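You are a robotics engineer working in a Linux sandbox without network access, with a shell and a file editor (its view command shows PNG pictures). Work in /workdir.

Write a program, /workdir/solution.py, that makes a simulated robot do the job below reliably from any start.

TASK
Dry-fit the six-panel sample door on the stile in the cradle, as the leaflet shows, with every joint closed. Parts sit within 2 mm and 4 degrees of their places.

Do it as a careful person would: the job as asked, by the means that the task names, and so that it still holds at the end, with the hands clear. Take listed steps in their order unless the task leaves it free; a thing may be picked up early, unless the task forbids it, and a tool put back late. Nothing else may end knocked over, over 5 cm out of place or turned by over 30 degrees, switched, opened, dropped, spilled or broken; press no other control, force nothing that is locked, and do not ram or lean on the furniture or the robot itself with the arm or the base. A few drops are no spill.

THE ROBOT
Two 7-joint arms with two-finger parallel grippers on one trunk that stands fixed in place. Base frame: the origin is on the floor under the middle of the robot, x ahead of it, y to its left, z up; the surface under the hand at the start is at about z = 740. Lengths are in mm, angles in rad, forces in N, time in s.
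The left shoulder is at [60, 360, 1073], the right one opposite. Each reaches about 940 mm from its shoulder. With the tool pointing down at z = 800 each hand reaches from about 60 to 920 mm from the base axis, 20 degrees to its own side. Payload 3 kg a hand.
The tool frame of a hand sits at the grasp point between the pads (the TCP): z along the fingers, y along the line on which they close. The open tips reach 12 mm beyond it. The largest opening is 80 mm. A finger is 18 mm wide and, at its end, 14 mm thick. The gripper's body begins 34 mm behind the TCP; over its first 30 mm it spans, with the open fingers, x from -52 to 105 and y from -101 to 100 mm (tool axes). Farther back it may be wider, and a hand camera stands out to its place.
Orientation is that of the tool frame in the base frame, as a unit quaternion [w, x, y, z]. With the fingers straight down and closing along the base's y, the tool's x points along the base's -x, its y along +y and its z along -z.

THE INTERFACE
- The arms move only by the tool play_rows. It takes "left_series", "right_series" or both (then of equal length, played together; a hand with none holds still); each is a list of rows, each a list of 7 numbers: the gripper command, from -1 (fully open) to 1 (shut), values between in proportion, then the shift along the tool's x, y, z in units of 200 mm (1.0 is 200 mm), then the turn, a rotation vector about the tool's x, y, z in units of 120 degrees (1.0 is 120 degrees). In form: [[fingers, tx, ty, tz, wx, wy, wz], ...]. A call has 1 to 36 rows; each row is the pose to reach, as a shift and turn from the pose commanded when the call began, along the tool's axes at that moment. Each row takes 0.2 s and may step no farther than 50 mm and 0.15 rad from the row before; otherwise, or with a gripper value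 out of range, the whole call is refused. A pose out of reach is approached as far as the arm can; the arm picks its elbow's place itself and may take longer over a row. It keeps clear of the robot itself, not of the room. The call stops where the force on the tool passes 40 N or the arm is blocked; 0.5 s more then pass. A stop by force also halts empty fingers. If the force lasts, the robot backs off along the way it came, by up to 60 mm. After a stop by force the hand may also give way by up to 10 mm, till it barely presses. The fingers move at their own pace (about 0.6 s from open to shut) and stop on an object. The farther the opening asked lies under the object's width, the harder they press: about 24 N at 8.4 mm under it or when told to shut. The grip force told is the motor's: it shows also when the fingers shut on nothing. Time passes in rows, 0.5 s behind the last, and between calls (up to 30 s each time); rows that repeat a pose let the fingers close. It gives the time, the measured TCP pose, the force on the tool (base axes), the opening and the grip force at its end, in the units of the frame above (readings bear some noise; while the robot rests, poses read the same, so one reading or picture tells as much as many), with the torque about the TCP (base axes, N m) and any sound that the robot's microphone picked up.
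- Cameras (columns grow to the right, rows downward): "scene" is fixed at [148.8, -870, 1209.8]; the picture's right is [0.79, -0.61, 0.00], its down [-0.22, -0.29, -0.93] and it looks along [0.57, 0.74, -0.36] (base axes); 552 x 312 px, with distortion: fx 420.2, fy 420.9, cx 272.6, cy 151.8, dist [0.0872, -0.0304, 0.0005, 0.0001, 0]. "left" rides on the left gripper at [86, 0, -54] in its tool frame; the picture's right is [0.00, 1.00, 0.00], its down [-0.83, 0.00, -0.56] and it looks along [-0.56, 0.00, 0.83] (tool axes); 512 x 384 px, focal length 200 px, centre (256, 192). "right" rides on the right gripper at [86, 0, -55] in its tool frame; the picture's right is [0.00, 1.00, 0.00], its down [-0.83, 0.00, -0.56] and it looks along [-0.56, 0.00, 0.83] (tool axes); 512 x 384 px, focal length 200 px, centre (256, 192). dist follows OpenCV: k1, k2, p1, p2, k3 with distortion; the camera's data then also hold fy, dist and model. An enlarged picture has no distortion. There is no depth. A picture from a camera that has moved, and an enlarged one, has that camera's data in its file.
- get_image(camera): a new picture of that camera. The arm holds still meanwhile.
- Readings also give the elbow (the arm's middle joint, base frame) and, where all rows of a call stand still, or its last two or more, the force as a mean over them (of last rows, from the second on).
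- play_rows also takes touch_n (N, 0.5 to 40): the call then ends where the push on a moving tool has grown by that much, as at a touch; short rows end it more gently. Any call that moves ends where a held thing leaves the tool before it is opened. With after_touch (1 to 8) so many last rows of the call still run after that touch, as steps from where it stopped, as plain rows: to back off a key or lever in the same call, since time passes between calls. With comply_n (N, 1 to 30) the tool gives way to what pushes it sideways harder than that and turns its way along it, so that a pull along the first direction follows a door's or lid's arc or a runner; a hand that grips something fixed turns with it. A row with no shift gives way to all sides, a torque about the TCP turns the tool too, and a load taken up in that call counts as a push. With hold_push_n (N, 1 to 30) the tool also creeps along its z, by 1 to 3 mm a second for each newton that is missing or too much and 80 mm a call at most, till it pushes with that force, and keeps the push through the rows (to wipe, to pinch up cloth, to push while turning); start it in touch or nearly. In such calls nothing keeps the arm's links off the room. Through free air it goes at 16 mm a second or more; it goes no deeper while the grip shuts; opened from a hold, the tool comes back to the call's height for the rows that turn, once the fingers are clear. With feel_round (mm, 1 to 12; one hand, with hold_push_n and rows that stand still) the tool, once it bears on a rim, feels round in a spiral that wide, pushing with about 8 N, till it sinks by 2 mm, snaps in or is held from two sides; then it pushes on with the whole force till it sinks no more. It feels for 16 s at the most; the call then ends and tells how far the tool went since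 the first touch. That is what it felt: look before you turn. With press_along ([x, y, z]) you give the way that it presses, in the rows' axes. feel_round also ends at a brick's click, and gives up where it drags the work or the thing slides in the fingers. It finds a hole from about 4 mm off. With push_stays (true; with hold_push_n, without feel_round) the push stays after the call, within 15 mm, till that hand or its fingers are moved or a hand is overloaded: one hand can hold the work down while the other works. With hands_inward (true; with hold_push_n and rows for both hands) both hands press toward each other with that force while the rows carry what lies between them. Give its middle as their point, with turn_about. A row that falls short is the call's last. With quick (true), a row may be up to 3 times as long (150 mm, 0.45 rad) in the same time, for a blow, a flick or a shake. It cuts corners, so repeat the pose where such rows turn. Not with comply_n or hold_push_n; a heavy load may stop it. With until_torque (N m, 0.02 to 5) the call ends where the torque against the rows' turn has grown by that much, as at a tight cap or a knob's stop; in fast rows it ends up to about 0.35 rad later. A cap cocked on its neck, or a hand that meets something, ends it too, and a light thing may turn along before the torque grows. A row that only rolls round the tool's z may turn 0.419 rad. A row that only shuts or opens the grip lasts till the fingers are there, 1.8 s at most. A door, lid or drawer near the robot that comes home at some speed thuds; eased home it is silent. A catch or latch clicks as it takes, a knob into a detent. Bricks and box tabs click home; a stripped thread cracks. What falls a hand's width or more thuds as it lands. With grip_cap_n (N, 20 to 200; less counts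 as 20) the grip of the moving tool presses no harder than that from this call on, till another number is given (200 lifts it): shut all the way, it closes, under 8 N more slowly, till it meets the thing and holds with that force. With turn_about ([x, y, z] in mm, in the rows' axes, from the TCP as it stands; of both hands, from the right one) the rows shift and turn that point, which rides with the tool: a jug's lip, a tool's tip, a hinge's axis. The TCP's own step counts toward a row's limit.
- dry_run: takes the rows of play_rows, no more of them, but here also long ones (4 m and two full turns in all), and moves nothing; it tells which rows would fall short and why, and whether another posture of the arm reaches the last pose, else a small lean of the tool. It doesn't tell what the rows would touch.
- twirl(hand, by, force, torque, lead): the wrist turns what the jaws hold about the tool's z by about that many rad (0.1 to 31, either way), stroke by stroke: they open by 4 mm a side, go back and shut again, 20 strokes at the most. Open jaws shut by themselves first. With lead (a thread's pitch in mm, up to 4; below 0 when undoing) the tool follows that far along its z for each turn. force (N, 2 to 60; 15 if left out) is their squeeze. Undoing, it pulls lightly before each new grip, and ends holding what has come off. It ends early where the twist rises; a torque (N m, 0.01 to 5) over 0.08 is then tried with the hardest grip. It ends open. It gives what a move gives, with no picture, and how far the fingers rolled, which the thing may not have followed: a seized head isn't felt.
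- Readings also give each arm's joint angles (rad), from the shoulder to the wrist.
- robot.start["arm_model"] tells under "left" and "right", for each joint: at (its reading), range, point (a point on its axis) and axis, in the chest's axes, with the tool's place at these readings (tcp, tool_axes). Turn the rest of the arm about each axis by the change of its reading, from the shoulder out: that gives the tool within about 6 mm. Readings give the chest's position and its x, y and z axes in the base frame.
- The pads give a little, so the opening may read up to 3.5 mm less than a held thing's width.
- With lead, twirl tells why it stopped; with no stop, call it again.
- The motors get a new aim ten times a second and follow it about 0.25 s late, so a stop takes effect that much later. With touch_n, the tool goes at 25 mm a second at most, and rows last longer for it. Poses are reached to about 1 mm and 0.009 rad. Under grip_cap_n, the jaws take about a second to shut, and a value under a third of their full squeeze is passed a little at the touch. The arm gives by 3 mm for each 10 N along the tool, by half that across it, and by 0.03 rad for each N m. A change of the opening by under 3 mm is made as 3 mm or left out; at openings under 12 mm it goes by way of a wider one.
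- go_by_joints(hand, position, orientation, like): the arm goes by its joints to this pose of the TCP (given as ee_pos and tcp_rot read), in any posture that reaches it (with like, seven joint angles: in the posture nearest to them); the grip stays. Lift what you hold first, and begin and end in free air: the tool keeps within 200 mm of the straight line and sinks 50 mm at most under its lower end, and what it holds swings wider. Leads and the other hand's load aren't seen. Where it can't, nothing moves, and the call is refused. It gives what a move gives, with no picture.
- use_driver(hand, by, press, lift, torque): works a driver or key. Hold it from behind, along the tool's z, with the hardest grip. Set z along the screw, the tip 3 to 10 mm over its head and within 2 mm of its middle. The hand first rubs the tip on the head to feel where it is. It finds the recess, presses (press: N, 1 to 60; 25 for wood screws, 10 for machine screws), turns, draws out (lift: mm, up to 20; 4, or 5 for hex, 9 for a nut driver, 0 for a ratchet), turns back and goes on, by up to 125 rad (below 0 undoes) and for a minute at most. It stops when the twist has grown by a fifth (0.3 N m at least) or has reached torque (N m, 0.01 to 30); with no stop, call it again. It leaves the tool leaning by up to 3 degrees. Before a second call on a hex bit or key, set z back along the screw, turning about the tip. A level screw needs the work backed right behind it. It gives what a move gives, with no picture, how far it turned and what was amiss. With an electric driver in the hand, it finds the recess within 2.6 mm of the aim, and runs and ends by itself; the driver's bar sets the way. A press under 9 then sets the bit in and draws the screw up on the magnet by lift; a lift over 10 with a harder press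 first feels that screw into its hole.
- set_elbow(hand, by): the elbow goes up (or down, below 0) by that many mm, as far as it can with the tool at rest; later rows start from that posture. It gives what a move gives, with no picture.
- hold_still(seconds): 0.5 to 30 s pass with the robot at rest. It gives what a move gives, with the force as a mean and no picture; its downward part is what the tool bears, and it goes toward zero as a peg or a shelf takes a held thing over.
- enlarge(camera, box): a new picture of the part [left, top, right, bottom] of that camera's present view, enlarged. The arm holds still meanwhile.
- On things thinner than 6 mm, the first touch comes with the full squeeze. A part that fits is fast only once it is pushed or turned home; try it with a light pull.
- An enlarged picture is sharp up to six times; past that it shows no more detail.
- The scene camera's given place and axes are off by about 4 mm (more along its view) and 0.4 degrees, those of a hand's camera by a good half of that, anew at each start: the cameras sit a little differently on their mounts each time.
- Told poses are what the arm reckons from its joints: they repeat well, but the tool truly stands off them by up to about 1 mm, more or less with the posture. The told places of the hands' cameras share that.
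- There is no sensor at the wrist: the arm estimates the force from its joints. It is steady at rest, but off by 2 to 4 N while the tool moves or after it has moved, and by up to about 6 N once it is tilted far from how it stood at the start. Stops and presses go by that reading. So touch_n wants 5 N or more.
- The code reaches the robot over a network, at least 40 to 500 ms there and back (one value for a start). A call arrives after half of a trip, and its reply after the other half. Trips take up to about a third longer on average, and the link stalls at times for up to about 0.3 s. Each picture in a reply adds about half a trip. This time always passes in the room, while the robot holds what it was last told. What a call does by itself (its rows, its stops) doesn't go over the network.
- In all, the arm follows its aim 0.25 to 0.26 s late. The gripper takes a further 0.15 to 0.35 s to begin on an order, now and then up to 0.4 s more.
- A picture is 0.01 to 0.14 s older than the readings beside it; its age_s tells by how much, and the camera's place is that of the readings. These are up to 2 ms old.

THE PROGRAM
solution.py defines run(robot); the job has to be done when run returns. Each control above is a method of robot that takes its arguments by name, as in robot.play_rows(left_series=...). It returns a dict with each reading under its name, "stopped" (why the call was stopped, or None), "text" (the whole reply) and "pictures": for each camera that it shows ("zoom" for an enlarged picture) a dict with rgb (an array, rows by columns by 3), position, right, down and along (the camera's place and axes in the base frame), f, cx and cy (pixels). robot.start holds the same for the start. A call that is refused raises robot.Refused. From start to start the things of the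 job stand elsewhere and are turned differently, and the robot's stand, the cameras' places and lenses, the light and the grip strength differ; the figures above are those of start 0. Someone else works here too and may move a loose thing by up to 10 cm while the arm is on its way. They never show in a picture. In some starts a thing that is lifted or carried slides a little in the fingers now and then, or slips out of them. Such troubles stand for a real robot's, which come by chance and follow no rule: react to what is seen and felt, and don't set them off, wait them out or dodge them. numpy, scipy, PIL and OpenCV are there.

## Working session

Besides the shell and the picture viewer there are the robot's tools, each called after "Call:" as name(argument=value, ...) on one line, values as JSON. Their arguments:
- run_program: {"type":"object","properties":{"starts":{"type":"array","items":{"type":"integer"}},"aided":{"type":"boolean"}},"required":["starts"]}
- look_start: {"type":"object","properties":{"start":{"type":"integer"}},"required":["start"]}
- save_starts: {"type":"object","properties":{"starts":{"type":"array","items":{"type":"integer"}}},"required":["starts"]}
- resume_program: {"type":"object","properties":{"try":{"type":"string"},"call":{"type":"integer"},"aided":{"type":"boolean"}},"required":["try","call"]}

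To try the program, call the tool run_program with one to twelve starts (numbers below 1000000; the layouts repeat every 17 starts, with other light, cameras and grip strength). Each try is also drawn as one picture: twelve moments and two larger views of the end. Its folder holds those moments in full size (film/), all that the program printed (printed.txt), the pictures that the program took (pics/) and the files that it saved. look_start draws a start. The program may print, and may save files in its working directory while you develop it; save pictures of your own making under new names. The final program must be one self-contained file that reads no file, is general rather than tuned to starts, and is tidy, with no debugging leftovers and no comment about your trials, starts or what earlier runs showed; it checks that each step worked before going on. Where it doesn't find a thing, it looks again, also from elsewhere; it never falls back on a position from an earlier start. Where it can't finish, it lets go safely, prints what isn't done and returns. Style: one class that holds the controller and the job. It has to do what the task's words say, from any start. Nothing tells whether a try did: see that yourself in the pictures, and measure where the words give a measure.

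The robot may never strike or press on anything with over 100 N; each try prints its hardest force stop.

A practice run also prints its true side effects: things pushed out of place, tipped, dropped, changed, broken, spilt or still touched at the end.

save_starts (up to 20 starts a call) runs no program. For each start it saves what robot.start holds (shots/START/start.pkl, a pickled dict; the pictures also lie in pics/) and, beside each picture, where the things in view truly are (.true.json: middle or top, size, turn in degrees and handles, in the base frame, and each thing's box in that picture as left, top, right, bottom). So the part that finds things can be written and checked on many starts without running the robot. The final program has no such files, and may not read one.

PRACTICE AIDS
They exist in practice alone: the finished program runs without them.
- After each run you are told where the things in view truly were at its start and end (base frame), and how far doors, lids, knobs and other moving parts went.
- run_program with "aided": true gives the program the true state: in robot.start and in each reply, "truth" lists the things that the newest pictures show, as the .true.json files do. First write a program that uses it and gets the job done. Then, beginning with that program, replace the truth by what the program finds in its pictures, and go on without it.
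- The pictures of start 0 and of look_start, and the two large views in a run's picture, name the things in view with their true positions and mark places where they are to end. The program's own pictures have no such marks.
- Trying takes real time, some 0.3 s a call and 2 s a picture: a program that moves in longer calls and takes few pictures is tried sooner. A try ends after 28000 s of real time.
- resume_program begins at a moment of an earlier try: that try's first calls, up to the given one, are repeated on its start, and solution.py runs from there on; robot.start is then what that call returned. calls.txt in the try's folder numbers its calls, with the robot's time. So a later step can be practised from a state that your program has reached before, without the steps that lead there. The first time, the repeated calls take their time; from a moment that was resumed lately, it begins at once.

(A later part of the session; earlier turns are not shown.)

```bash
        if name=='go_by_joints': s.put(a['hand'],np.array(a['like'])); s.legs+=1
        return {'stopped':None}
    def move(s,h,*poses,**k):
        for T in poses:
            q,c=postures(h,T); d=np.where(np.isfinite(c),length(q-s.joints(h)),np.inf)
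            if np.isinf(d.min()): s.log.append('!unreach'); return True
            s.put(h,q[d.argmin()]); s.aim[h]=T
        return True
    def set_fingers(s,h,o):
        s.opening[h]=o; s.readings[f'{h}_finger_gap']=o or s.next_width
    next_width=0
    def close_on(s,h,t,g): s.next_width=g.width; super().close_on(h,t,g); s.next_width=0
    def picture(s,h): return 1
    def track(s,*a): pass
    def observe(s,*a): pass
    def examine(s,t): t.examined=True
    def sort_rails(s): pass
    def survey(s,spot=None):
        if not s.things: s.things=world(s.L)
        s.behind=None
    def seat_home(s,place,h=0):
        t=s.fitted[place]; v=s.joint_views(t,t.pose[:3,3]); s.log.append(f'h{h}'+('' if v else '!noview'))
        if PRESS:
            try: s.press(t,0,3)
            except Mishap as e: s.log.append('!'+str(e))
    def nm(s,t): return t.kind.replace(' muntin','M').replace(' rail','R').replace(' panel','P').replace('medium','med')
    def pick_up(s,h,t,g): s.log.append(f"| {s.nm(t)} {h[0]}{abs(g.tool[:3,1]).argmax()}c{g.cost:.0f}"+(f" lean{apart(g.meet,g.tool)[1]:.0f}" if apart(g.meet,g.tool)[1]>1 else '')); super().pick_up(h,t,g)
    def hand_over(s,*a): s.log.append('pass'); super().hand_over(*a)
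    def lay_aside(s,h,t): super().lay_aside(h,t); s.log.append(f'aside{t.pose[:2,3].round()}')
    def drag(s,t,h,q,tips,c): s.log.append(f'| drag {s.nm(t)} {c[-1][:2]}'); super().drag(t,h,q,tips,c)
    def insert(s,h,t,p,f): s.log.append(f'in{abs(f.tool[:3,1]).argmax()}'); super().insert(h,t,p,f)
    def recover(s,m): s.log.append('!'+str(m)); super().recover(m)
PRESS=False
if __name__=='__main__':
    PRESS=len(sys.argv)>2
    for L in map(int,sys.argv[1].split(',')):
        t=time.time(); m=Mock(L)
        try: m.run()
        except Exception as e: import traceback; traceback.print_exc(limit=-2)
        print(f'L{L} {time.time()-t:.0f}s legs{m.legs} left={[p.kind for p in m.open_places()]}',' '.join(m.log),flush=True)
'''
open('mock.py','w').write(s)
E
export OMP_NUM_THREADS=1; (timeout 500 python3 mock.py 8,0,1 > /tmp/a.txt 2>&1 & timeout 500 python3 mock.py 6,2,5 > /tmp/b.txt 2>&1; wait); cat /tmp/a.txt /tmp/b.txt
```

```text
no room to lay the stile down
no room to lay the stile down
L8 12s legs281 left=[] | stile l1c1 !no room to lay the stile down !no room to lay the stile down aside[685. 141.] | topR l0c1 in0 h0 | friezeR l0c1 in0 h0 | lockR l0c1 in0 h0 | bottomR l0c1 in0 h0 | medP l1c1 in1 h72 | longP l1c1 in1 h90 | shortP r1c1 in1 h107 | medM l1c1 in1 h42 | longM l1c1 in1 h28 | shortM l1c1 pass in2 h34 | medP r1c1 pass in1 h0 | longP r1c1 pass in1 h16 | shortP r1c1 in1 h29 | stile l1c1 in1 h0
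no room to lay the stile down
no room to lay the stile down
L0 47s legs218 left=['bottom rail', 'lock rail', 'frieze rail', 'top rail'] | stile r1c1 aside[674. -11.] | stile r1c1 aside[666. -65.] | stile r1c1 aside[671. -84.] | stile r1c1 aside[688. -59.] | stile l1c1 aside[683. -54.] | stile r1c1 aside[680. -19.] | stile r1c1 aside[685. -52.] | stile r1c1 aside[690. -47.] | stile r1c1 aside[680. -56.] | stile r1c1 aside[693. -52.] | stile r1c1 aside[696. -48.] | stile r1c1 aside[677. -74.] | stile r1c1 aside[677. -64.] | stile r1c1 aside[691. -27.] | stile r1c1 aside[685. -28.] | stile r1c1 aside[689. -60.] | stile l1c1 aside[680. -12.] | stile l1c1 aside[687. -59.] | stile r1c1 aside[688. -35.] | stile r1c1 aside[690. -50.] | stile l1c1 aside[681. -52.] | stile r1c1 aside[ 650. -200.] | stile r1c1 aside[696.  -5.] | stile r1c1 aside[672. -89.] | stile r1c1 aside[670. -85.] | stile r1c1 aside[ 633. -230.] | drag friezeR [-40.   0.] | friezeR l1c1 aside[680.  94.] | friezeR l1c1 aside[660.  88.] | friezeR l1c1 aside[626.  77.] | friezeR r1c1 aside[675. 130.] | friezeR r1c1 aside[661. 103.] | friezeR l1c1 aside[683. 102.] | friezeR l1c1 aside[651.  87.] | friezeR r1c1 aside[697. 120.] | friezeR l1c1 aside[682.  91.] | friezeR l1c1 aside[683.  47.] | friezeR l1c1 aside[698.  81.] | friezeR l1c1 aside[676.  96.] | friezeR l1c1 aside[687.  93.] | friezeR l1c1 aside[672. 110.] | friezeR r1c1 aside[663.  90.] | friezeR r1c1 aside[654.  80.] | friezeR l1c1 aside[671. 112.] | friezeR r1c1 aside[662.  84.] | friezeR l1c1 aside[649.  92.] | friezeR r1c1 aside[654.  73.] | stile r1c1 aside[693. -31.] | stile r1c1 !no room to lay the stile down !no room to lay the stile down aside[700. -12.] | stile r1c1 aside[697. -41.] | stile r1c1 aside[ 670. -185.] | stile r1c1 aside[ 687. -128.]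 | stile r1c1 aside[697. -23.] | stile r1c1 aside[ 643. -222.] | stile r1c1 aside[696. -37.] | stile r1c1 aside[ 670. -146.] | stile r1c1 aside[698. -21.] | stile r1c1 aside[ 659. -184.] | stile r1c1 aside[696. -26.] | stile r1c1
no room to lay the stile down
no room to lay the stile down
no room to lay the stile down
no room to lay the stile down
L1 1s legs6 left=['stile'] | stile l1c1 !no room to lay the stile down !no room to lay the stile down !no room to lay the stile down
no room to lay the stile down
no room to lay the stile down
no room to lay the stile down
no room to lay the stile down
L6 1s legs7 left=['bottom rail', 'lock rail', 'frieze rail', 'top rail'] | stile l1c1 !no room to lay the stile down !no room to lay the stile down !no room to lay the stile down
L2 41s legs75 left=['bottom rail', 'lock rail', 'frieze rail', 'top rail'] | stile l1c1 aside[655. -73.] | drag topR [-60.  60.] | lockR l0c1 aside[727. 609.] | lockR l0c1 aside[750. 625.] | lockR l0c1 aside[696. 620.] | lockR l0c1 aside[745. 618.] | lockR l0c1 aside[706. 605.] | lockR l0c1 aside[669. 621.] | lockR l0c1 aside[713. 612.] | lockR l0c1 aside[735. 617.] | lockR l0c1 aside[731. 627.] | lockR l0c1 aside[676. 604.] | lockR l0c1 aside[733. 609.] | lockR l0c1 aside[676. 623.] | lockR l0c1 aside[701. 623.] | lockR l0c1 aside[677. 616.] | lockR l0c1 aside[785. 618.] | lockR l0c1 aside[727. 612.] | lockR l0c1 aside[730. 607.] | lockR l0c1 aside[726. 609.] | lockR l0c1 aside[660. 604.] | lockR l0c1 aside[707. 632.] | lockR l0c1 aside[719. 609.] | lockR l0c1 aside[695. 594.] | lockR l0c1 aside[772. 603.] | lockR l0c1 aside[715. 591.] | lockR l0c1 aside[694. 608.] | lockR l0c1 aside[743. 615.] | lockR l0c1 aside[670. 616.] | lockR l0c1 aside[704. 593.] | lockR l0c1 aside[672. 612.] | lockR l0c1 aside[682.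 622.] | lockR l0c1 aside[659. 626.] | lockR l0c1 aside[674. 625.] | lockR l0c1 aside[758. 605.] | lockR l0c1 aside[710. 614.] | lockR l0c1 aside[745. 600.] | lockR l0c1 aside[702. 596.] | lockR l0c1 aside[694. 610.] | lockR l0c1 aside[676. 618.] | lockR l0c1 aside[668. 618.] | lockR l0c1 aside[699. 594.] | lockR l0c1 aside[681. 614.] | lockR l0c1 aside[680. 621.] | lockR l0c1 aside[742. 632.] | lockR l0c1 aside[667. 608.] | lockR l0c1 aside[712. 601.] | lockR l0c1 aside[666. 604.] | lockR l0c1 aside[675. 628.] | lockR l0c1 aside[693. 618.] | lockR l0c1 aside[677. 598.] | lockR l0c1 aside[723. 633.] | lockR l0c1 aside[673. 615.] | lockR l0c1 aside[731. 621.] | lockR l0c1 aside[664. 624.] | lockR l0c1 aside[671. 604.] | lockR l0c1 aside[686. 622.] | lockR l0c1 aside[764. 610.] | lockR l0c1 aside[732. 609.] | lockR l0c1 aside[697. 595.] | lockR l0c1
no room to lay the stile down
no room to lay the stile down
no room to lay the stile down
no room to lay the stile down
L5 1s legs6 left=['stile'] | stile l1c1 !no room to lay the stile down !no room to lay the stile down !no room to lay the stile down
```

```bash
cd /workdir; ls; wc -l dev/*.py
```

```text
data
dev
lst.py
pics
runs
shots
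solution.py
start0
    47 dev/base.py
    61 dev/base2.py
     4 dev/build.py
     8 dev/data.py
    43 dev/kin.py
    19 dev/meas.py
    70 dev/mock.py
    12 dev/mont.py
    91 dev/p1_geom.py
   179 dev/p2_shapes.py
   146 dev/p3_vision.py
   104 dev/p4_arm.py
    73 dev/p4b_grasps.py
   317 dev/p5_find.py
   176 dev/p6_motion.py
   170 dev/p7_look.py
   174 dev/p8_plan.py
   298 dev/p9_act.py
    10 dev/t1.py
    12 dev/t10.py
    19 dev/t11.py
    11 dev/t12.py
    12 dev/t13.py
     7 dev/t2.py
    17 dev/t3.py
    18 dev/t4.py
    31 dev/t5.py
    25 dev/t6.py
    10 dev/t7.py
    13 dev/t8.py
    12 dev/t9.py
    43 dev/t_cal.py
    64 dev/util.py
    22 dev/x1.py
     7 dev/x2.py
    12 dev/xa.py
  2337 total
```

```bash
cd /workdir/dev; cat p1_*.py p2_*.py
```

```text
"""Dry-fits the six-panel sample door on the stile in the cradle.

Lengths are in mm, angles in rad. A pose is a 4 x 4 matrix. A part's own frame has x along the
stiles, y through the door's thickness and z up, as the part stands in the finished door.
"""
import functools
import itertools
from types import SimpleNamespace

import cv2
import numpy as np
from scipy.sparse.csgraph import dijkstra
from scipy.spatial import ConvexHull
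from scipy.spatial.transform import Rotation

HANDS = ("left", "right")
OTHER = dict(zip(HANDS, HANDS[::-1]))
UP = np.array([0.0, 0.0, 1.0])
rad = np.radians
inv = np.linalg.inv


# ---------------------------------------------------------------- poses

def length(v):
    return np.linalg.norm(v, axis=-1)


def unit(v):
    return v / np.maximum(length(v), 1e-9)[..., None]


def rot(axis, angle):
    """Rotation matrices about the coordinate axis 0, 1 or 2."""
    angle = np.asarray(angle, float)
    i, j = (axis + 1) % 3, (axis + 2) % 3
    R = np.zeros(angle.shape + (3, 3))
    R[..., axis, axis] = 1
    R[..., i, i] = R[..., j, j] = np.cos(angle)
    R[..., j, i] = np.sin(angle)
    R[..., i, j] = -np.sin(angle)
    return R


def frame(R=np.eye(3), p=(0, 0, 0)):
    R, p = np.asarray(R, float), np.asarray(p, float)
    T = np.zeros(np.broadcast_shapes(R.shape[:-2], p.shape[:-1]) + (4, 4))
    T[..., :3, :3], T[..., :3, 3], T[..., 3, 3] = R, p, 1
    return T


def shift(x=0.0, y=0.0, z=0.0):
    return frame(p=(x, y, z))


def turn(axis, degrees):
    return frame(rot(axis, rad(degrees)))


def from_twist(v):
    return frame(Rotation.from_rotvec(v[3:]).as_matrix(), v[:3])


def to_twist(T):
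    return np.r_[T[:3, 3], Rotation.from_matrix(T[:3, :3]).as_rotvec()]


def apply(T, points):
    return points @ np.swapaxes(T[..., :3, :3], -1, -2) + (T[..., None, :3, 3] if T.ndim > 2 else T[:3, 3])


def apart(A, B):
    """Distance and angle in degrees between two poses."""
    v = to_twist(inv(A) @ B)
    return length(v[:3]), np.degrees(length(v[3:]))


def between(A, B, share):
    return A @ from_twist(to_twist(inv(A) @ B) * share)




def level(T):
    """The pose with its z turned upright."""
    return frame(rot(2, np.arctan2(T[1, 0], T[0, 0])), T[:3, 3])


def slides(pivot, xs, zs, angles):
    """Moves in the x-z plane of pivot: shifts, and turns about its y."""
    return [pivot @ shift(x, 0, z) @ turn(1, angle) @ inv(pivot) for x, z, angle in itertools.product(xs, zs, angles)]
# ---------------------------------------------------------------- shapes

GROOVE, DEPTH, THICK = 3.6, 6.0, 11.0   # half width and depth of the grooves, half thickness of the frame
RAILS = {"bottom rail": (56, -171.0, (1,)), "lock rail": (44, -41.0, (-1, 1)),
         "frieze rail": (30, 108.0, (-1, 1)), "top rail": (30, 184.0, (-1,))}   # width, place, grooved sides
BAYS = {"medium": (80, -103.0), "long": (112, 37.0), "short": (46, 146.0)}      # width, place
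SLOTS = (-75, 0, 75)   # of the panel holder


def block(*spans):
    """Corners of a box; each span is a half size or a (low, high) pair."""
    return np.array(list(itertools.product(*[s if np.ndim(s) else (-s, s) for s in spans])), float)


def both_sides(points, axis):
    return [points, points * np.where(np.arange(3) == axis, -1, 1)]


def depth_in(planes, points):
    """How deep points lie in the union of convex pieces; below 0 outside."""
    return -(np.einsum("pkj,nj->npk", planes[..., :3], points) + planes[..., 3]).max(2).min(1)


def along_line(a, b, n1, n2):
    """Samples of an edge: place, direction, the normals on both sides and the length each stands for."""
    count = int(np.clip(length(b - a) / 4, 3, 48))
    return np.array([np.r_[a + (k + 0.5) / count * (b - a), unit(b - a), n1, n2, length(b - a) / count]
                     for k in range(count)])


def make_shape(pieces, boxes=None, flips=(), colour=None, marks=()):
    """A solid of convex pieces with samples of its outer edges.

    flips are the axes of its half-turn symmetries, marks further lines on it (two ends and a normal).
    """
    hulls = [ConvexHull(p) for p in pieces]
    planes = [np.unique(h.equations.round(5) + 0.0, axis=0) for h in hulls]
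    most = max(map(len, planes))
    planes = np.array([np.resize(p, (most, 4)) for p in planes])
    samples, lines = [along_line(a, b, n, n) for a, b, n in np.array(marks, float)], []
    for hull in hulls:
        for i, j in ((i, j) for i, near in enumerate(hull.neighbors) for j in near if i < j):
            n1, n2 = hull.equations[[i, j], :3]
            a, b = hull.points[np.intersect1d(hull.simplices[i], hull.simplices[j])]
            if n1 @ n2 > 0.95 or length(b - a) < 4:
                continue
            line = along_line(a, b, n1, n2)
            bare = np.all([depth_in(planes, line[:, :3] + 0.05 * n - 0.2 * unit(other - n * (n @ other))) < 0
                           for n, other in ((n1, n2), (n2, n1))], 0)
            samples.append(line[bare])
            if bare.all() and length(b - a) > 25:
                lines.append((a, b))
    samples = np.concatenate(samples)
    boxes = np.array([(p.min(0), p.max(0)) for p in boxes or pieces])
    flips = [np.eye(4)] + [turn(axis, 180) for axis in flips]
    alike = [min(tuple(apply(f, line).round(1).ravel()) for f in flips) for ends in np.array(lines) for line in (ends, ends[::-1])]
    return SimpleNamespace(
        planes=planes, boxes=boxes, corners=np.concatenate(pieces), low=boxes[:, 0].min(0), high=boxes[:, 1].max(0), lines=np.reshape(sorted(set(alike)), (-1, 2, 3)),
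        at=samples[:, :3], along=samples[:, 3:6], normals=samples[:, 6:12].reshape(-1, 2, 3), span=samples[:, 12],
        flips=flips, colour=colour)


def stile_shape():
    cuts = [-211] + [x + s * (w / 2 - DEPTH + 0.3) for w, x, _ in RAILS.values() for s in (-1, 1)] + [211]
    cheeks = both_sides(block(211, (GROOVE, THICK), 16), 1)
    webs = [block(span, GROOVE, (-5, 16 - DEPTH)) for span in np.reshape(cuts, (-1, 2))]
    pencil = [((x, -THICK, -16), (x, THICK, -16), -UP) for x in cuts[1:-1]]
    pencil += [((x, s * THICK, -16), (x, s * THICK, -7), (0, s, 0)) for x in cuts[1:-1] for s in (-1, 1)]
    return make_shape(cheeks + webs + [block(211, GROOVE, (-16, -5))], [block(211, THICK, 16)], (), "pale", pencil)


def rail_shape(width, grooves):
    half = width / 2
    core = block([s * (half - DEPTH * (s in grooves)) for s in (-1, 1)], GROOVE, 63)
    tenon = np.r_[block(half - DEPTH, 3.3, 81.4), block(half - DEPTH - 1.6, 1.7, 83)]
    return make_shape(both_sides(block(half, (GROOVE, THICK), 63), 1) + [core, tenon],
                      [block(half, THICK, 63), tenon], (0, 1, 2) if len(grooves) == 2 else (0,), "pale")


def muntin_shape(bay):
    half = bay / 2 - 0.55
    stub = np.r_[block(half + 5, 3, 6), block(half + 4, 2, 7)]
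    return make_shape(both_sides(block(half, (GROOVE, THICK), 13), 1) + [block(half, GROOVE, 13 - DEPTH), stub],
                      [block(half, THICK, 13), stub], (0, 1, 2), "pale")


def panel_shape(bay):
    half = bay / 2 + 4.9
    slab = np.r_[block(half, 3, 29), block(half - 1.5, 1.5, 30.5)]
    field = np.r_[block(half - 7, 3, 23.5), block(half - 15.7, 7, 14.6)]
    return make_shape([slab, field], [slab, block(half - 13, 7, 17)], (0, 1, 2), "red")


def cradle_shape():
    jaws = [b for side in both_sides(block((110, 170), (11.5, 31.5), (-16, 3.8)), 0) for b in both_sides(side, 1)]
    stops = both_sides(block((211.6, 224.8), 19.7, (-16, 1.8)), 0)
    return make_shape([block(225, 35.5, (-28, -16))] + jaws + stops, flips=(2,), colour="brown")


def panel_holder_shape():
    walls = [wall + (0, y, 0) for y in SLOTS for wall in both_sides(block(110, (7.4, 15.4), (-6, 14)), 1)]
    return make_shape([block(110, 95, (-14, -6))] + walls, flips=(2,), colour="brown")


def rail_holder_shape():
    pieces = [block(85, 70, (-14, -6)), block(85, 41.4, (-6, 14))] + both_sides(block(85, (48.6, 70), (-6, 14)), 1)
    return make_shape(pieces, flips=(2,), colour="brown")


def leaflet_shape():
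    board = apply(shift(y=-22.8, z=-3.8) @ turn(0, -29.8), block(210, (0, 2), 148.5))
    slices = [block(210, (y, 97), (z, z + 53)) for y, z in zip(np.arange(-97, 30, 26.8), np.arange(-132.5, 132, 53))]
    return make_shape([board], slices, colour="white")


def finger_shape():
    """The edges of a finger that its own camera sees, from the middle of the pad's face."""
    lines = [((7.75, 9.25, 10.55), (8.6, 9.15, -5.25)), ((-8.6, 8, -5.4), (-8.7, 0, -5.15)),
             ((8.7, 7.96, -5.55), (-8.55, 8, -5.4)), ((8.75, 13.9, -5.6), (8.8, 13.8, 8)),
             ((8.4, 16, -6.1), (9.6, 26.4, -24.1)), ((8.2, 8.7, -6.1), (9.5, 19.06, -24.1)),
             ((-8.6, 8.15, -6.1), (-7.4, 13.6, -24.1)), ((7.75, 1, 10.55), (7.75, 9, 10.55))]
    return make_shape([block(1, (4, 5), 1)], marks=[(a, b, (1, 0, 0)) for a, b in lines])


SHAPES = {"finger": finger_shape(), "leaflet": leaflet_shape(), "stile": stile_shape(), "cradle": cradle_shape(),
          "panel holder": panel_holder_shape(), "rail holder": rail_holder_shape(),
          **{name: rail_shape(width, grooves) for name, (width, _, grooves) in RAILS.items()},
          **{f"{name} muntin": muntin_shape(bay) for name, (bay, _) in BAYS.items()},
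          **{f"{name} panel": panel_shape(bay) for name, (bay, _) in BAYS.items()}}


STOCK = {kind: 2 if kind.endswith(("stile", "panel")) else 1 for kind in SHAPES if kind != "finger"}
FIXTURES = ("cradle", "leaflet", "panel holder", "rail holder")


class Record(SimpleNamespace):
    """Named values that are equal only to themselves."""
    __eq__, __ne__, __hash__ = object.__eq__, object.__ne__, object.__hash__


def make_thing(kind, pose):
    return Record(kind=kind, shape=SHAPES[kind], pose=pose, grooves=np.zeros(2), examined=False)


def hand_boxes(gap, back=0.0):
    """The gripper and the last link in the tool frame, drawn back by up to back: six boxes of the fingers, then the rest."""
    boxes = HAND - np.outer((back, 0), UP)
    return boxes + np.multiply.outer(np.asarray(gap) / 2, np.outer([1, -1] * 3 + [0] * 6, (0, 1, 0))[:, None])


HAND = np.array([(p.min(0), p.max(0)) for p in [
    *both_sides(block(9, (0, 14.2), (-7, 12)), 1), *both_sides(block(10, (7, 22), (-18, -7)), 1),
    *both_sides(block(11, (2, 26), (-34, -18)), 1), block(24, 103, (-105, -32)), block((-54, -22), 19, (-82, -41)),
    block((66, 108), 18, (-84, -41)), block((22, 68), 8, (-98, -64)), block(46, 103, (-147, -103)), block(46, 46, (-255, -145))]])


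# ---------------------------------------------------------------- the door

def make_place(kind, x, z, entry, releases, hosts, turned=0):
    """Where a part goes, in the frame of the stile in the cradle.

    entry is the height over its seat at which it meets its hosts, releases those at which it may be let go.
    """
    return Record(kind=kind, seat=shift(x, 0, z) @ turn(0, turned), entry=entry, releases=releases, hosts=hosts)


def make_steps():
    base = make_place("stile", 0, 0, 20, (0, 4, 8), [CRADLE])
    rails = [make_place(name, x, 79, 20, (0,), [base]) for name, (_, x, _) in RAILS.items()]
    infill = [[make_place(f"{name} {part}", x, z, entry, releases, rails[k:k + 2]) for k, (name, (_, x)) in enumerate(BAYS.items())]
              for part, z, entry, releases in (("panel", 40.5, 152, (40, 52, 72, 90, 107)), ("muntin", 78, 97, (28, 34, 42, 52)),
                                               ("panel", 115.5, 77, (0, 8, 16, 24, 29, 36)))]
    return [[base], rails, *infill, [make_place("stile", 0, 158, 20, (0, 6, 12), rails, 180)]]


CRADLE = make_place("cradle", 0, 0, 0, (), [])
STEPS = make_steps()
BASE, TOP = STEPS[0][0], STEPS[-1][0]
DOOR_BOX = np.array([[(-214, -14, -16), (214, 14, 180)]], float)
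```

```bash
cd /workdir/dev; cat p3_*.py p4_*.py p4b_*.py
```

```text
# ---------------------------------------------------------------- fitting shapes to pictures

TONES = np.float32(8000)   # steps for each unit of log brightness


def make_picture(rgb, pose, f, centre, screens=()):
    """screens are the (pose, boxes) of the robot's own parts that may hide things."""
    tone = cv2.GaussianBlur(np.log(np.asarray(rgb, np.float32) + 40), (0, 0), 0.9)
    return Record(tone=(tone * TONES).astype(np.uint16), pose=pose, f=f, centre=np.array(centre) - 0.5,
                  screens=list(screens), size=np.array(tone.shape[1::-1]))


def project(picture, points):
    """Pixel places and depths of points."""
    local = apply(inv(picture.pose), points)
    depth = np.maximum(local[..., 2], 1e-3)
    return picture.centre + picture.f * local[..., :2] / depth[..., None], depth


def in_frame(picture, pixels, border=4):
    return ((pixels > border) & (pixels < picture.size - 1 - border)).all(-1)


def sample(image, pixels):
    return cv2.remap(image, pixels.astype(np.float32), None, cv2.INTER_LINEAR, borderMode=cv2.BORDER_REPLICATE)


def through_box(eye, points, low, high):
    """Which sight lines pass through a box."""
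    way = points - eye
    way = np.where(abs(way) < 1e-9, 1e-9, way)
    a, b = (low - eye) / way, (high - eye) / way
    return np.maximum(np.minimum(a, b).max(-1), 0) < np.minimum(np.maximum(a, b).min(-1), 1)


def hidden(eye, points, things, screens=(), own=None):
    """Which points can't be seen from eye. Things other than own count a little larger than they are."""
    out = np.zeros(len(points), bool)
    for pose, boxes in screens:
        back = inv(pose)
        out |= through_box(apply(back, eye), apply(back, points)[:, None], boxes[:, 0] - 1, boxes[:, 1] + 1).any(1)
    for thing in things:
        back, shape = inv(thing.pose), thing.shape
        start, ends = apply(back, eye), apply(back, points)
        near = np.flatnonzero(through_box(start, ends, shape.low, shape.high) & ~out)
        if len(near):
            normals, way = shape.planes[..., :3], ends[near] - start
            rate = np.einsum("pkj,nj->npk", normals, way)
            rate[abs(rate) < 1e-9] = 1e-9
            cross = -(normals @ start + shape.planes[..., 3] + (0.03 if thing is own else 0)) / rate
            enter = np.where(rate < 0, cross, 0).max(2)
            leave = np.minimum(np.where(rate > 0, cross, 1).min(2), 1 - 1.5 / length(way)[:, None])
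            out[near] = (enter < leave).any(1)
    return out


def seen_samples(picture, thing, things):
    """Indices of the edge samples of thing that the picture shows."""
    shape, eye = thing.shape, picture.pose[:3, 3]
    sight = unit(apply(inv(thing.pose), eye) - shape.at)
    facing = (shape.normals @ sight[..., None]).max((1, 2)) > 0.05
    facing &= abs((sight * shape.along).sum(1)) < 0.95
    points = apply(thing.pose, shape.at)
    index = np.flatnonzero(facing & in_frame(picture, project(picture, points)[0]))
    others = [t for t in things if t is not thing]
    return index[~hidden(eye, points[index], [thing] + others, picture.screens, thing)] if len(index) else index


def edge_offsets(picture, thing, index, reach):
    """Looks for each sample's edge across it, up to reach mm away.

    Returns the offsets in pixels, the edges' strengths, the pixels per mm and the
    change of each offset with a shift of the sample (base axes).
    """
    R = picture.pose[:3, :3]
    pixels, depth = project(picture, apply(thing.pose, thing.shape.at[index]))
    slant, scale = (pixels - picture.centre) / picture.f, picture.f / depth
    along = thing.shape.along[index] @ thing.pose[:3, :3].T @ R
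    tangent = unit(along[:, :2] - slant * along[:, 2:])
    normal = tangent[:, ::-1] * (1, -1)
    span = max(2.0, reach * np.median(scale))
    steps = np.arange(-np.ceil(span) - 2, np.ceil(span) + 3)
    spots = pixels[:, None] + steps[:, None] * normal[:, None]
    ahead, behind = (sample(picture.tone, spots + side * tangent[:, None]) / TONES for side in (1, -1))
    tone = ahead + behind
    strength = length(tone[:, 2:] - tone[:, :-2]) / 4 - 0.35 * length(ahead - behind)[:, 1:-1]
    steps = steps[2:-2]
    before, middle, after = strength[:, :-2], strength[:, 1:-1], strength[:, 2:]
    peaks = np.where((middle >= before) & (middle > after), np.maximum(middle, 0), 0)
    best = (np.sqrt(np.minimum(peaks, 0.2)) * np.exp(-(steps / span) ** 2 * 1.5)).argmax(1)
    a, b, c = (v[np.arange(len(best)), best] for v in (before, peaks, after))
    offset = steps[best] + np.where(b > 0, 0.5 * (a - c) / np.minimum(a - 2 * b + c, -1e-6), 0)
    pull = np.c_[normal, -(normal * slant).sum(1)] @ R.T * scale[:, None]
    return offset, b, scale, pull


def mover(members, mm, degrees, pivots=None):
    """Things or pictures that a fit moves as one, by about mm and degrees along and about the pivots' axes."""
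    spread = np.r_[np.broadcast_to(mm, 3), np.broadcast_to(rad(degrees), 3)]
    return SimpleNamespace(members=members, pivots=pivots or [members[0].pose] * len(members), prior=spread ** -2.0)


def fit(movers, shown, things, pictures, reaches=(3, 2, 1.2, 0.8, 0.6)):
    """Shifts the movers till the edges of the shown things match the pictures; all things may hide them."""
    slots = {}
    for k, m in enumerate(movers):
        for member, pivot in zip(m.members, m.pivots):
            slots.setdefault(id(member), []).append((k, pivot))
    prior = np.concatenate([m.prior for m in movers])
    moved = np.zeros(len(prior))
    for k, reach in enumerate(reaches):
        if k % 3 == 0:
            seen = [(t, p, seen_samples(p, t, things)) for t in shown for p in pictures]
        H, g = np.diag(prior), -prior * moved
        for thing, picture, index in seen:
            used = [(sign, *slot) for sign, x in ((1, thing), (-1, picture)) for slot in slots.get(id(x), ())]
            if len(index) < 3 or not used:
                continue
            offset, strength, scale, pull = edge_offsets(picture, thing, index, reach)
            spread = np.hypot(0.5, 0.25 * reach * scale)
            weight = 0.3 * np.clip(strength / 0.05 - 0.2, 0, 1) / (1 + (offset / spread) ** 2) ** 2 / spread ** 2
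            points = apply(thing.pose, thing.shape.at[index])
            J = np.hstack([sign * v @ T[:3, :3] for sign, _, T in used for v in (pull, np.cross(points - T[:3, 3], pull))])
            columns = np.concatenate([6 * slot + np.arange(6) for _, slot, _ in used])
            H[np.ix_(columns, columns)] += J.T @ (J * weight[:, None])
            g[columns] += J.T @ (weight * offset)
        step = np.linalg.solve(H, g)
        moved += step
        for m, v in zip(movers, step.reshape(-1, 6)):
            for member, pivot in zip(m.members, m.pivots):
                member.pose = pivot @ from_twist(v) @ inv(pivot) @ member.pose
    return H


def edge_support(thing, things, pictures, slack=0.7):
    """For each edge sample: in how many pictures it should show, and in how many it does."""
    due, found = np.zeros((2, len(thing.shape.at)))
    for picture in pictures:
        index = seen_samples(picture, thing, things)
        if len(index):
            offset, strength, scale, _ = edge_offsets(picture, thing, index, slack)
            due[index] += 1
            found[index] += np.clip(strength / 0.02 - 0.4, 0, 1) * (abs(offset) < np.maximum(1.0, slack * scale))
    return due, found




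# ---------------------------------------------------------------- clearances

def solid(pose, boxes):
    """Boxes carried by a pose, as an array (..., box, 3, 5): axes, middle and half size in columns."""
    middle = apply(pose, boxes.mean(-2))
    out = np.empty(middle.shape + (5,))
    out[..., :3], out[..., 3], out[..., 4] = pose[..., None, :3, :3], middle, np.diff(boxes, axis=-2)[..., 0, :] / 2
    return out


def join(*solids):
    batch = np.broadcast_shapes(*[s.shape[:-3] for s in solids])
    return np.concatenate([np.broadcast_to(s, batch + s.shape[-3:]) for s in solids], -3)


def solid_of(things):
    return join(np.zeros((0, 3, 5)), *[solid(t.pose, t.shape.boxes) for t in things])


def clearance(a, b, enough=20.0):
    """A lower bound of the gap between two solids, up to enough; below 0 where they overlap."""
    batch = np.broadcast_shapes(a.shape[:-3], b.shape[:-3])
    count = int(np.prod(batch))
    spans = [(abs(s[..., :3]) * s[..., None, :, 4]).sum(-1) for s in (a, b)]
    close = True
    for k in range(3):
        close = close & (abs(a[..., :, None, k, 3] - b[..., None, :, k, 3])
                         < spans[0][..., :, None, k] + spans[1][..., None, :, k] + enough)
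    *where, i, j = np.nonzero(close)
    a, b = (np.broadcast_to(s, batch + s.shape[-3:])[(*where, n)] for s, n in ((a, i), (b, j)))
    R = np.swapaxes(a[..., :3], 1, 2) @ b[..., :3]
    t = ((b[..., 3] - a[..., 3])[:, None] @ a[..., :3])[:, 0]
    size, ha, hb = abs(R), a[..., 4], b[..., 4]
    gap = np.maximum((abs(t) - ha - (size * hb[:, None]).sum(2)).max(1),
                     (abs((R * t[..., None]).sum(1)) - hb - (size * ha[..., None]).sum(1)).max(1))
    u, v = [1, 2, 0], [2, 0, 1]
    skew = (abs(t[:, v, None] * R[:, u] - t[:, u, None] * R[:, v]) - ha[:, u, None] * size[:, v]
            - ha[:, v, None] * size[:, u] - hb[:, None, u] * size[..., v] - hb[:, None, v] * size[..., u])
    skew = np.where(size < 0.999, skew / np.sqrt(np.maximum(1 - R ** 2, 1e-6)), -np.inf)
    out = np.full(count, float(enough))
    np.minimum.at(out, np.ravel_multi_index(where, batch) if batch else 0 * i, np.maximum(gap, skew.max((1, 2))))
    return out.reshape(batch)


# ---------------------------------------------------------------- the arms

LIMITS = np.array([(-2.86, 2.86), (-1.727, 1.727), (-2.86, 2.86), (0.467, 3.036),
                   (-2.86, 2.86), (-0.575, 3.124), (-3.647, 2.076)])   # the elbow is straight at 0.467
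SHOULDER, UPPER, FORE, WRIST = np.array([(60, -360, 1073), (82.5, 0, 316), (-82.5, 0, 384), (-88, 0, 207)])
MIRROR = {"left": np.diag([1.0, -1, 1, 1]), "right": np.eye(4)}
CAMERA = shift(86, 0, -54) @ turn(1, -34.3) @ turn(2, 90)   # about where it sits in the tool frame
ROLLS = np.linspace(*LIMITS[6], 66)[1:-1]
FOREARM_BOXES = np.array([[(-50, 40, -200), (50, 130, 52)], [(-56, -56, -400), (56, 90, -130)]], float)
WRIST_BOXES = np.array([[(-132, -50, -82), (-44, 50, 51)], [(-44, -56, -52), (48, 56, 51)]], float)


def link_poses(hand, q):
    """Poses of the forearm's end, the wrist and the tool."""
    R = rot(2, q[..., 0]) @ rot(1, q[..., 1]) @ rot(2, q[..., 2])
    at = SHOULDER + R @ UPPER
    R = R @ rot(1, q[..., 3])
    forearm = frame(R @ rot(2, q[..., 4]), at + R @ FORE)
    wrist = forearm @ frame(rot(1, q[..., 5]))
    return [MIRROR[hand] @ T @ MIRROR[hand] for T in (forearm, wrist, wrist @ frame(rot(2, q[..., 6]), WRIST))]


def arm_solid(hand, q):
    forearm, wrist, _ = link_poses(hand, q)
    return join(solid(forearm, FOREARM_BOXES), solid(wrist, WRIST_BOXES))


def within_reach(hand, tool):
    """A quick test that rules out most tool poses which the arm can't take."""
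    to_shoulder = apply(inv(tool), apply(MIRROR[hand], SHOULDER[None]))[..., 0, :]
    return np.hypot(length(to_shoulder[..., :2]) + WRIST[0], to_shoulder[..., 2] + WRIST[2]) < length(UPPER) + length(FORE)


def postures(hand, tool):
    """Joint angles for tool poses, two for each angle of the last joint, and their strains (inf: out of reach)."""
    T = (MIRROR[hand] @ tool @ MIRROR[hand])[..., None, :, :]
    q7, flipped = np.tile(ROLLS, 2), np.repeat([False, True], len(ROLLS))
    R = T[..., :3, :3] @ rot(2, -q7)
    d = ((SHOULDER - T[..., :3, 3])[..., None, :] @ R)[..., 0, :] + WRIST
    bend = ((d ** 2).sum(-1) - UPPER @ UPPER - FORE @ FORE) / (2 * length(UPPER) * length(FORE))
    q4 = np.arccos(np.clip(bend, -1, 1)) + LIMITS[3, 0]
    v = -FORE - rot(1, -q4) @ UPPER
    sine = -d[..., 1] / v[..., 0]
    q5 = np.arcsin(np.clip(sine, -1, 1))
    q5 = np.where(flipped, -q5 % (2 * np.pi) - np.pi, q5)
    q6 = (np.arctan2(v[..., 0] * np.cos(q5), v[..., 2]) - np.arctan2(d[..., 0], d[..., 2]) + 2) % (2 * np.pi) - 2
    R = R @ rot(1, -q6) @ rot(2, -q5) @ rot(1, -q4)
    s = np.where(R[..., 2, 0] < 0, 1, -1)
    q = np.stack([np.arctan2(s * R[..., 1, 2], s * R[..., 0, 2]), s * np.arccos(np.clip(R[..., 2, 2], -1, 1)),
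                  np.arctan2(s * R[..., 2, 1], -s * R[..., 2, 0]), q4, q5, q6, q7 + 0 * q4], -1)
    return q, np.where((abs(bend) < 1) & (abs(sine) < 1), strain(q), np.inf)


def strain(q):
    """How awkward postures are: near a joint's limit, stretched out or twisted."""
    room = np.minimum(q - LIMITS[:, 0], LIMITS[:, 1] - q)
    cost = 20 * (np.maximum(0, 0.45 - room) ** 2).sum(-1) + (q - (0, 0, 0, 0, 0, 0, -0.3)) ** 2 @ (0.1, 0, 0.15, 0, 0.08, 0, 0.03)
    return np.where(room.min(-1) > 0.08, cost, np.inf)


# ---------------------------------------------------------------- grasps

PAD, TIP = 3.4, 12.3     # how far the pads' middle and the fingertips lie beyond the TCP
PLAY, BACK = 10.0, 45.0  # how much wider than a part the fingers open; the length of a straight approach
RISE, OVER = 70.0, 35.0  # how high a part is lifted; how far over its hosts its way down begins
TURNS = Rotation.random(1500, random_state=0).as_matrix()


def pick_from(table, index):
    """Rows of a record of arrays."""
    return Record(**{name: column[index] for name, column in vars(table).items()})


def stack(tables):
    return Record(**{name: np.concatenate([getattr(t, name) for t in tables]) for name in vars(tables[0])})


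def grasp_bands(kind):
    """For each axis along which the fingers can close on a part: its width and where the pads' middle may lie."""
    def spread(half, step):
        return np.linspace(-half, half, 2 * int(np.ceil(half / step)) + 1)

    x = SHAPES[kind].boxes[0, 1, 0]
    if kind == "stile":
        return [(1, 22, spread(180, 30), [0], [-9, 0, 9]), (2, 32, spread(180, 30), [-13.9, -4, 0, 4, 13.9], [0])]
    if kind.endswith("rail"):
        return [(0, 2 * x, [0], [-4, 0, 4], spread(52, 18)), (1, 22, spread(x - 7, 21), [0], spread(52, 18))]
    if kind.endswith("muntin"):
        return [(1, 22, spread(x - 8, 16), [0], [-5, 0, 5]), (2, 26, spread(x - 8, 16), [-4, 0, 4], [0])]
    return [(1, 14, spread(x - 19, 14), [0], [-11, 0, 11]), (2, 61, spread(x - 14, 14), [0], [0])]


@functools.cache
def grasps_of(kind, lean=0):
    """Grasps of a part: the tool's pose in the part's frame on the way in (meet) and once it holds (tool).

    With lean, the hand comes in askew by so many degrees and the part turns square as the fingers shut.
    """
    shape, sets = SHAPES[kind], []
    for axis, width, *spots in grasp_bands(kind):
        spots = np.array(list(itertools.product(*spots)), float)
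        turns = frame(rot(axis, rad(np.arange(0, 360, 15))) @ np.roll(np.eye(3), axis - 1, 0))
        pads = (frame(p=spots)[:, None, None] @ turns[:, None] @ np.array([np.eye(4), turn(2, 180)])).reshape(-1, 4, 4)
        cost = (length(pads[:, :3, 3]) / 70) ** 2 + abs(pads[:, 1, 3]) / 20 + lean / 4
        for side in {lean, -lean}:
            sets.append(Record(meet=pads @ turn(0, side) @ shift(z=-PAD), tool=pads @ shift(z=-PAD), cost=cost,
                               width=0 * cost + width, opening=0 * cost + min(80, width + PLAY + 0.5 * lean)))
    grasps = stack(sets)
    hands = solid(grasps.meet, hand_boxes(grasps.opening, BACK))
    return pick_from(grasps, clearance(hands, solid(np.eye(4), shape.boxes), 3) > 1.5)


def fingertip_poses(point, along, pitches, yaws=(0,)):
    """Tool poses that set both fingertips side by side, along a level direction, on a point from above."""
    along = unit(along * (1, 1, 0))
    down = frame(np.c_[np.cross(along, -UP), along, -UP], point)
    return np.array([down @ turn(2, yaw + side) @ turn(1, pitch) @ shift(7 * np.sign(pitch), 0, -TIP)
                     for side in (0, 180) for yaw in yaws for pitch in pitches])


def best_few(options, count, random):
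    """A varied choice of the feasible options, leaning to the cheap ones."""
    order = np.argsort(options.cost + random.exponential(1.5, len(options.cost)))[:count]
    return pick_from(options, order[np.isfinite(options.cost[order])])


def passing_costs(givers, takers):
    """For each pair of grasps on one part: what handing it over costs; inf where the hands would meet."""
    a, b = (solid(g.tool, hand_boxes(g.width + PLAY, BACK)[:, :-1]) for g in (givers, takers))
    gaps = np.reshape([clearance(one, b, 15) for one in a], (len(a), len(b)))
    return np.where(gaps > 3, 2.5 + 6 / np.maximum(gaps, 3), np.inf)
```

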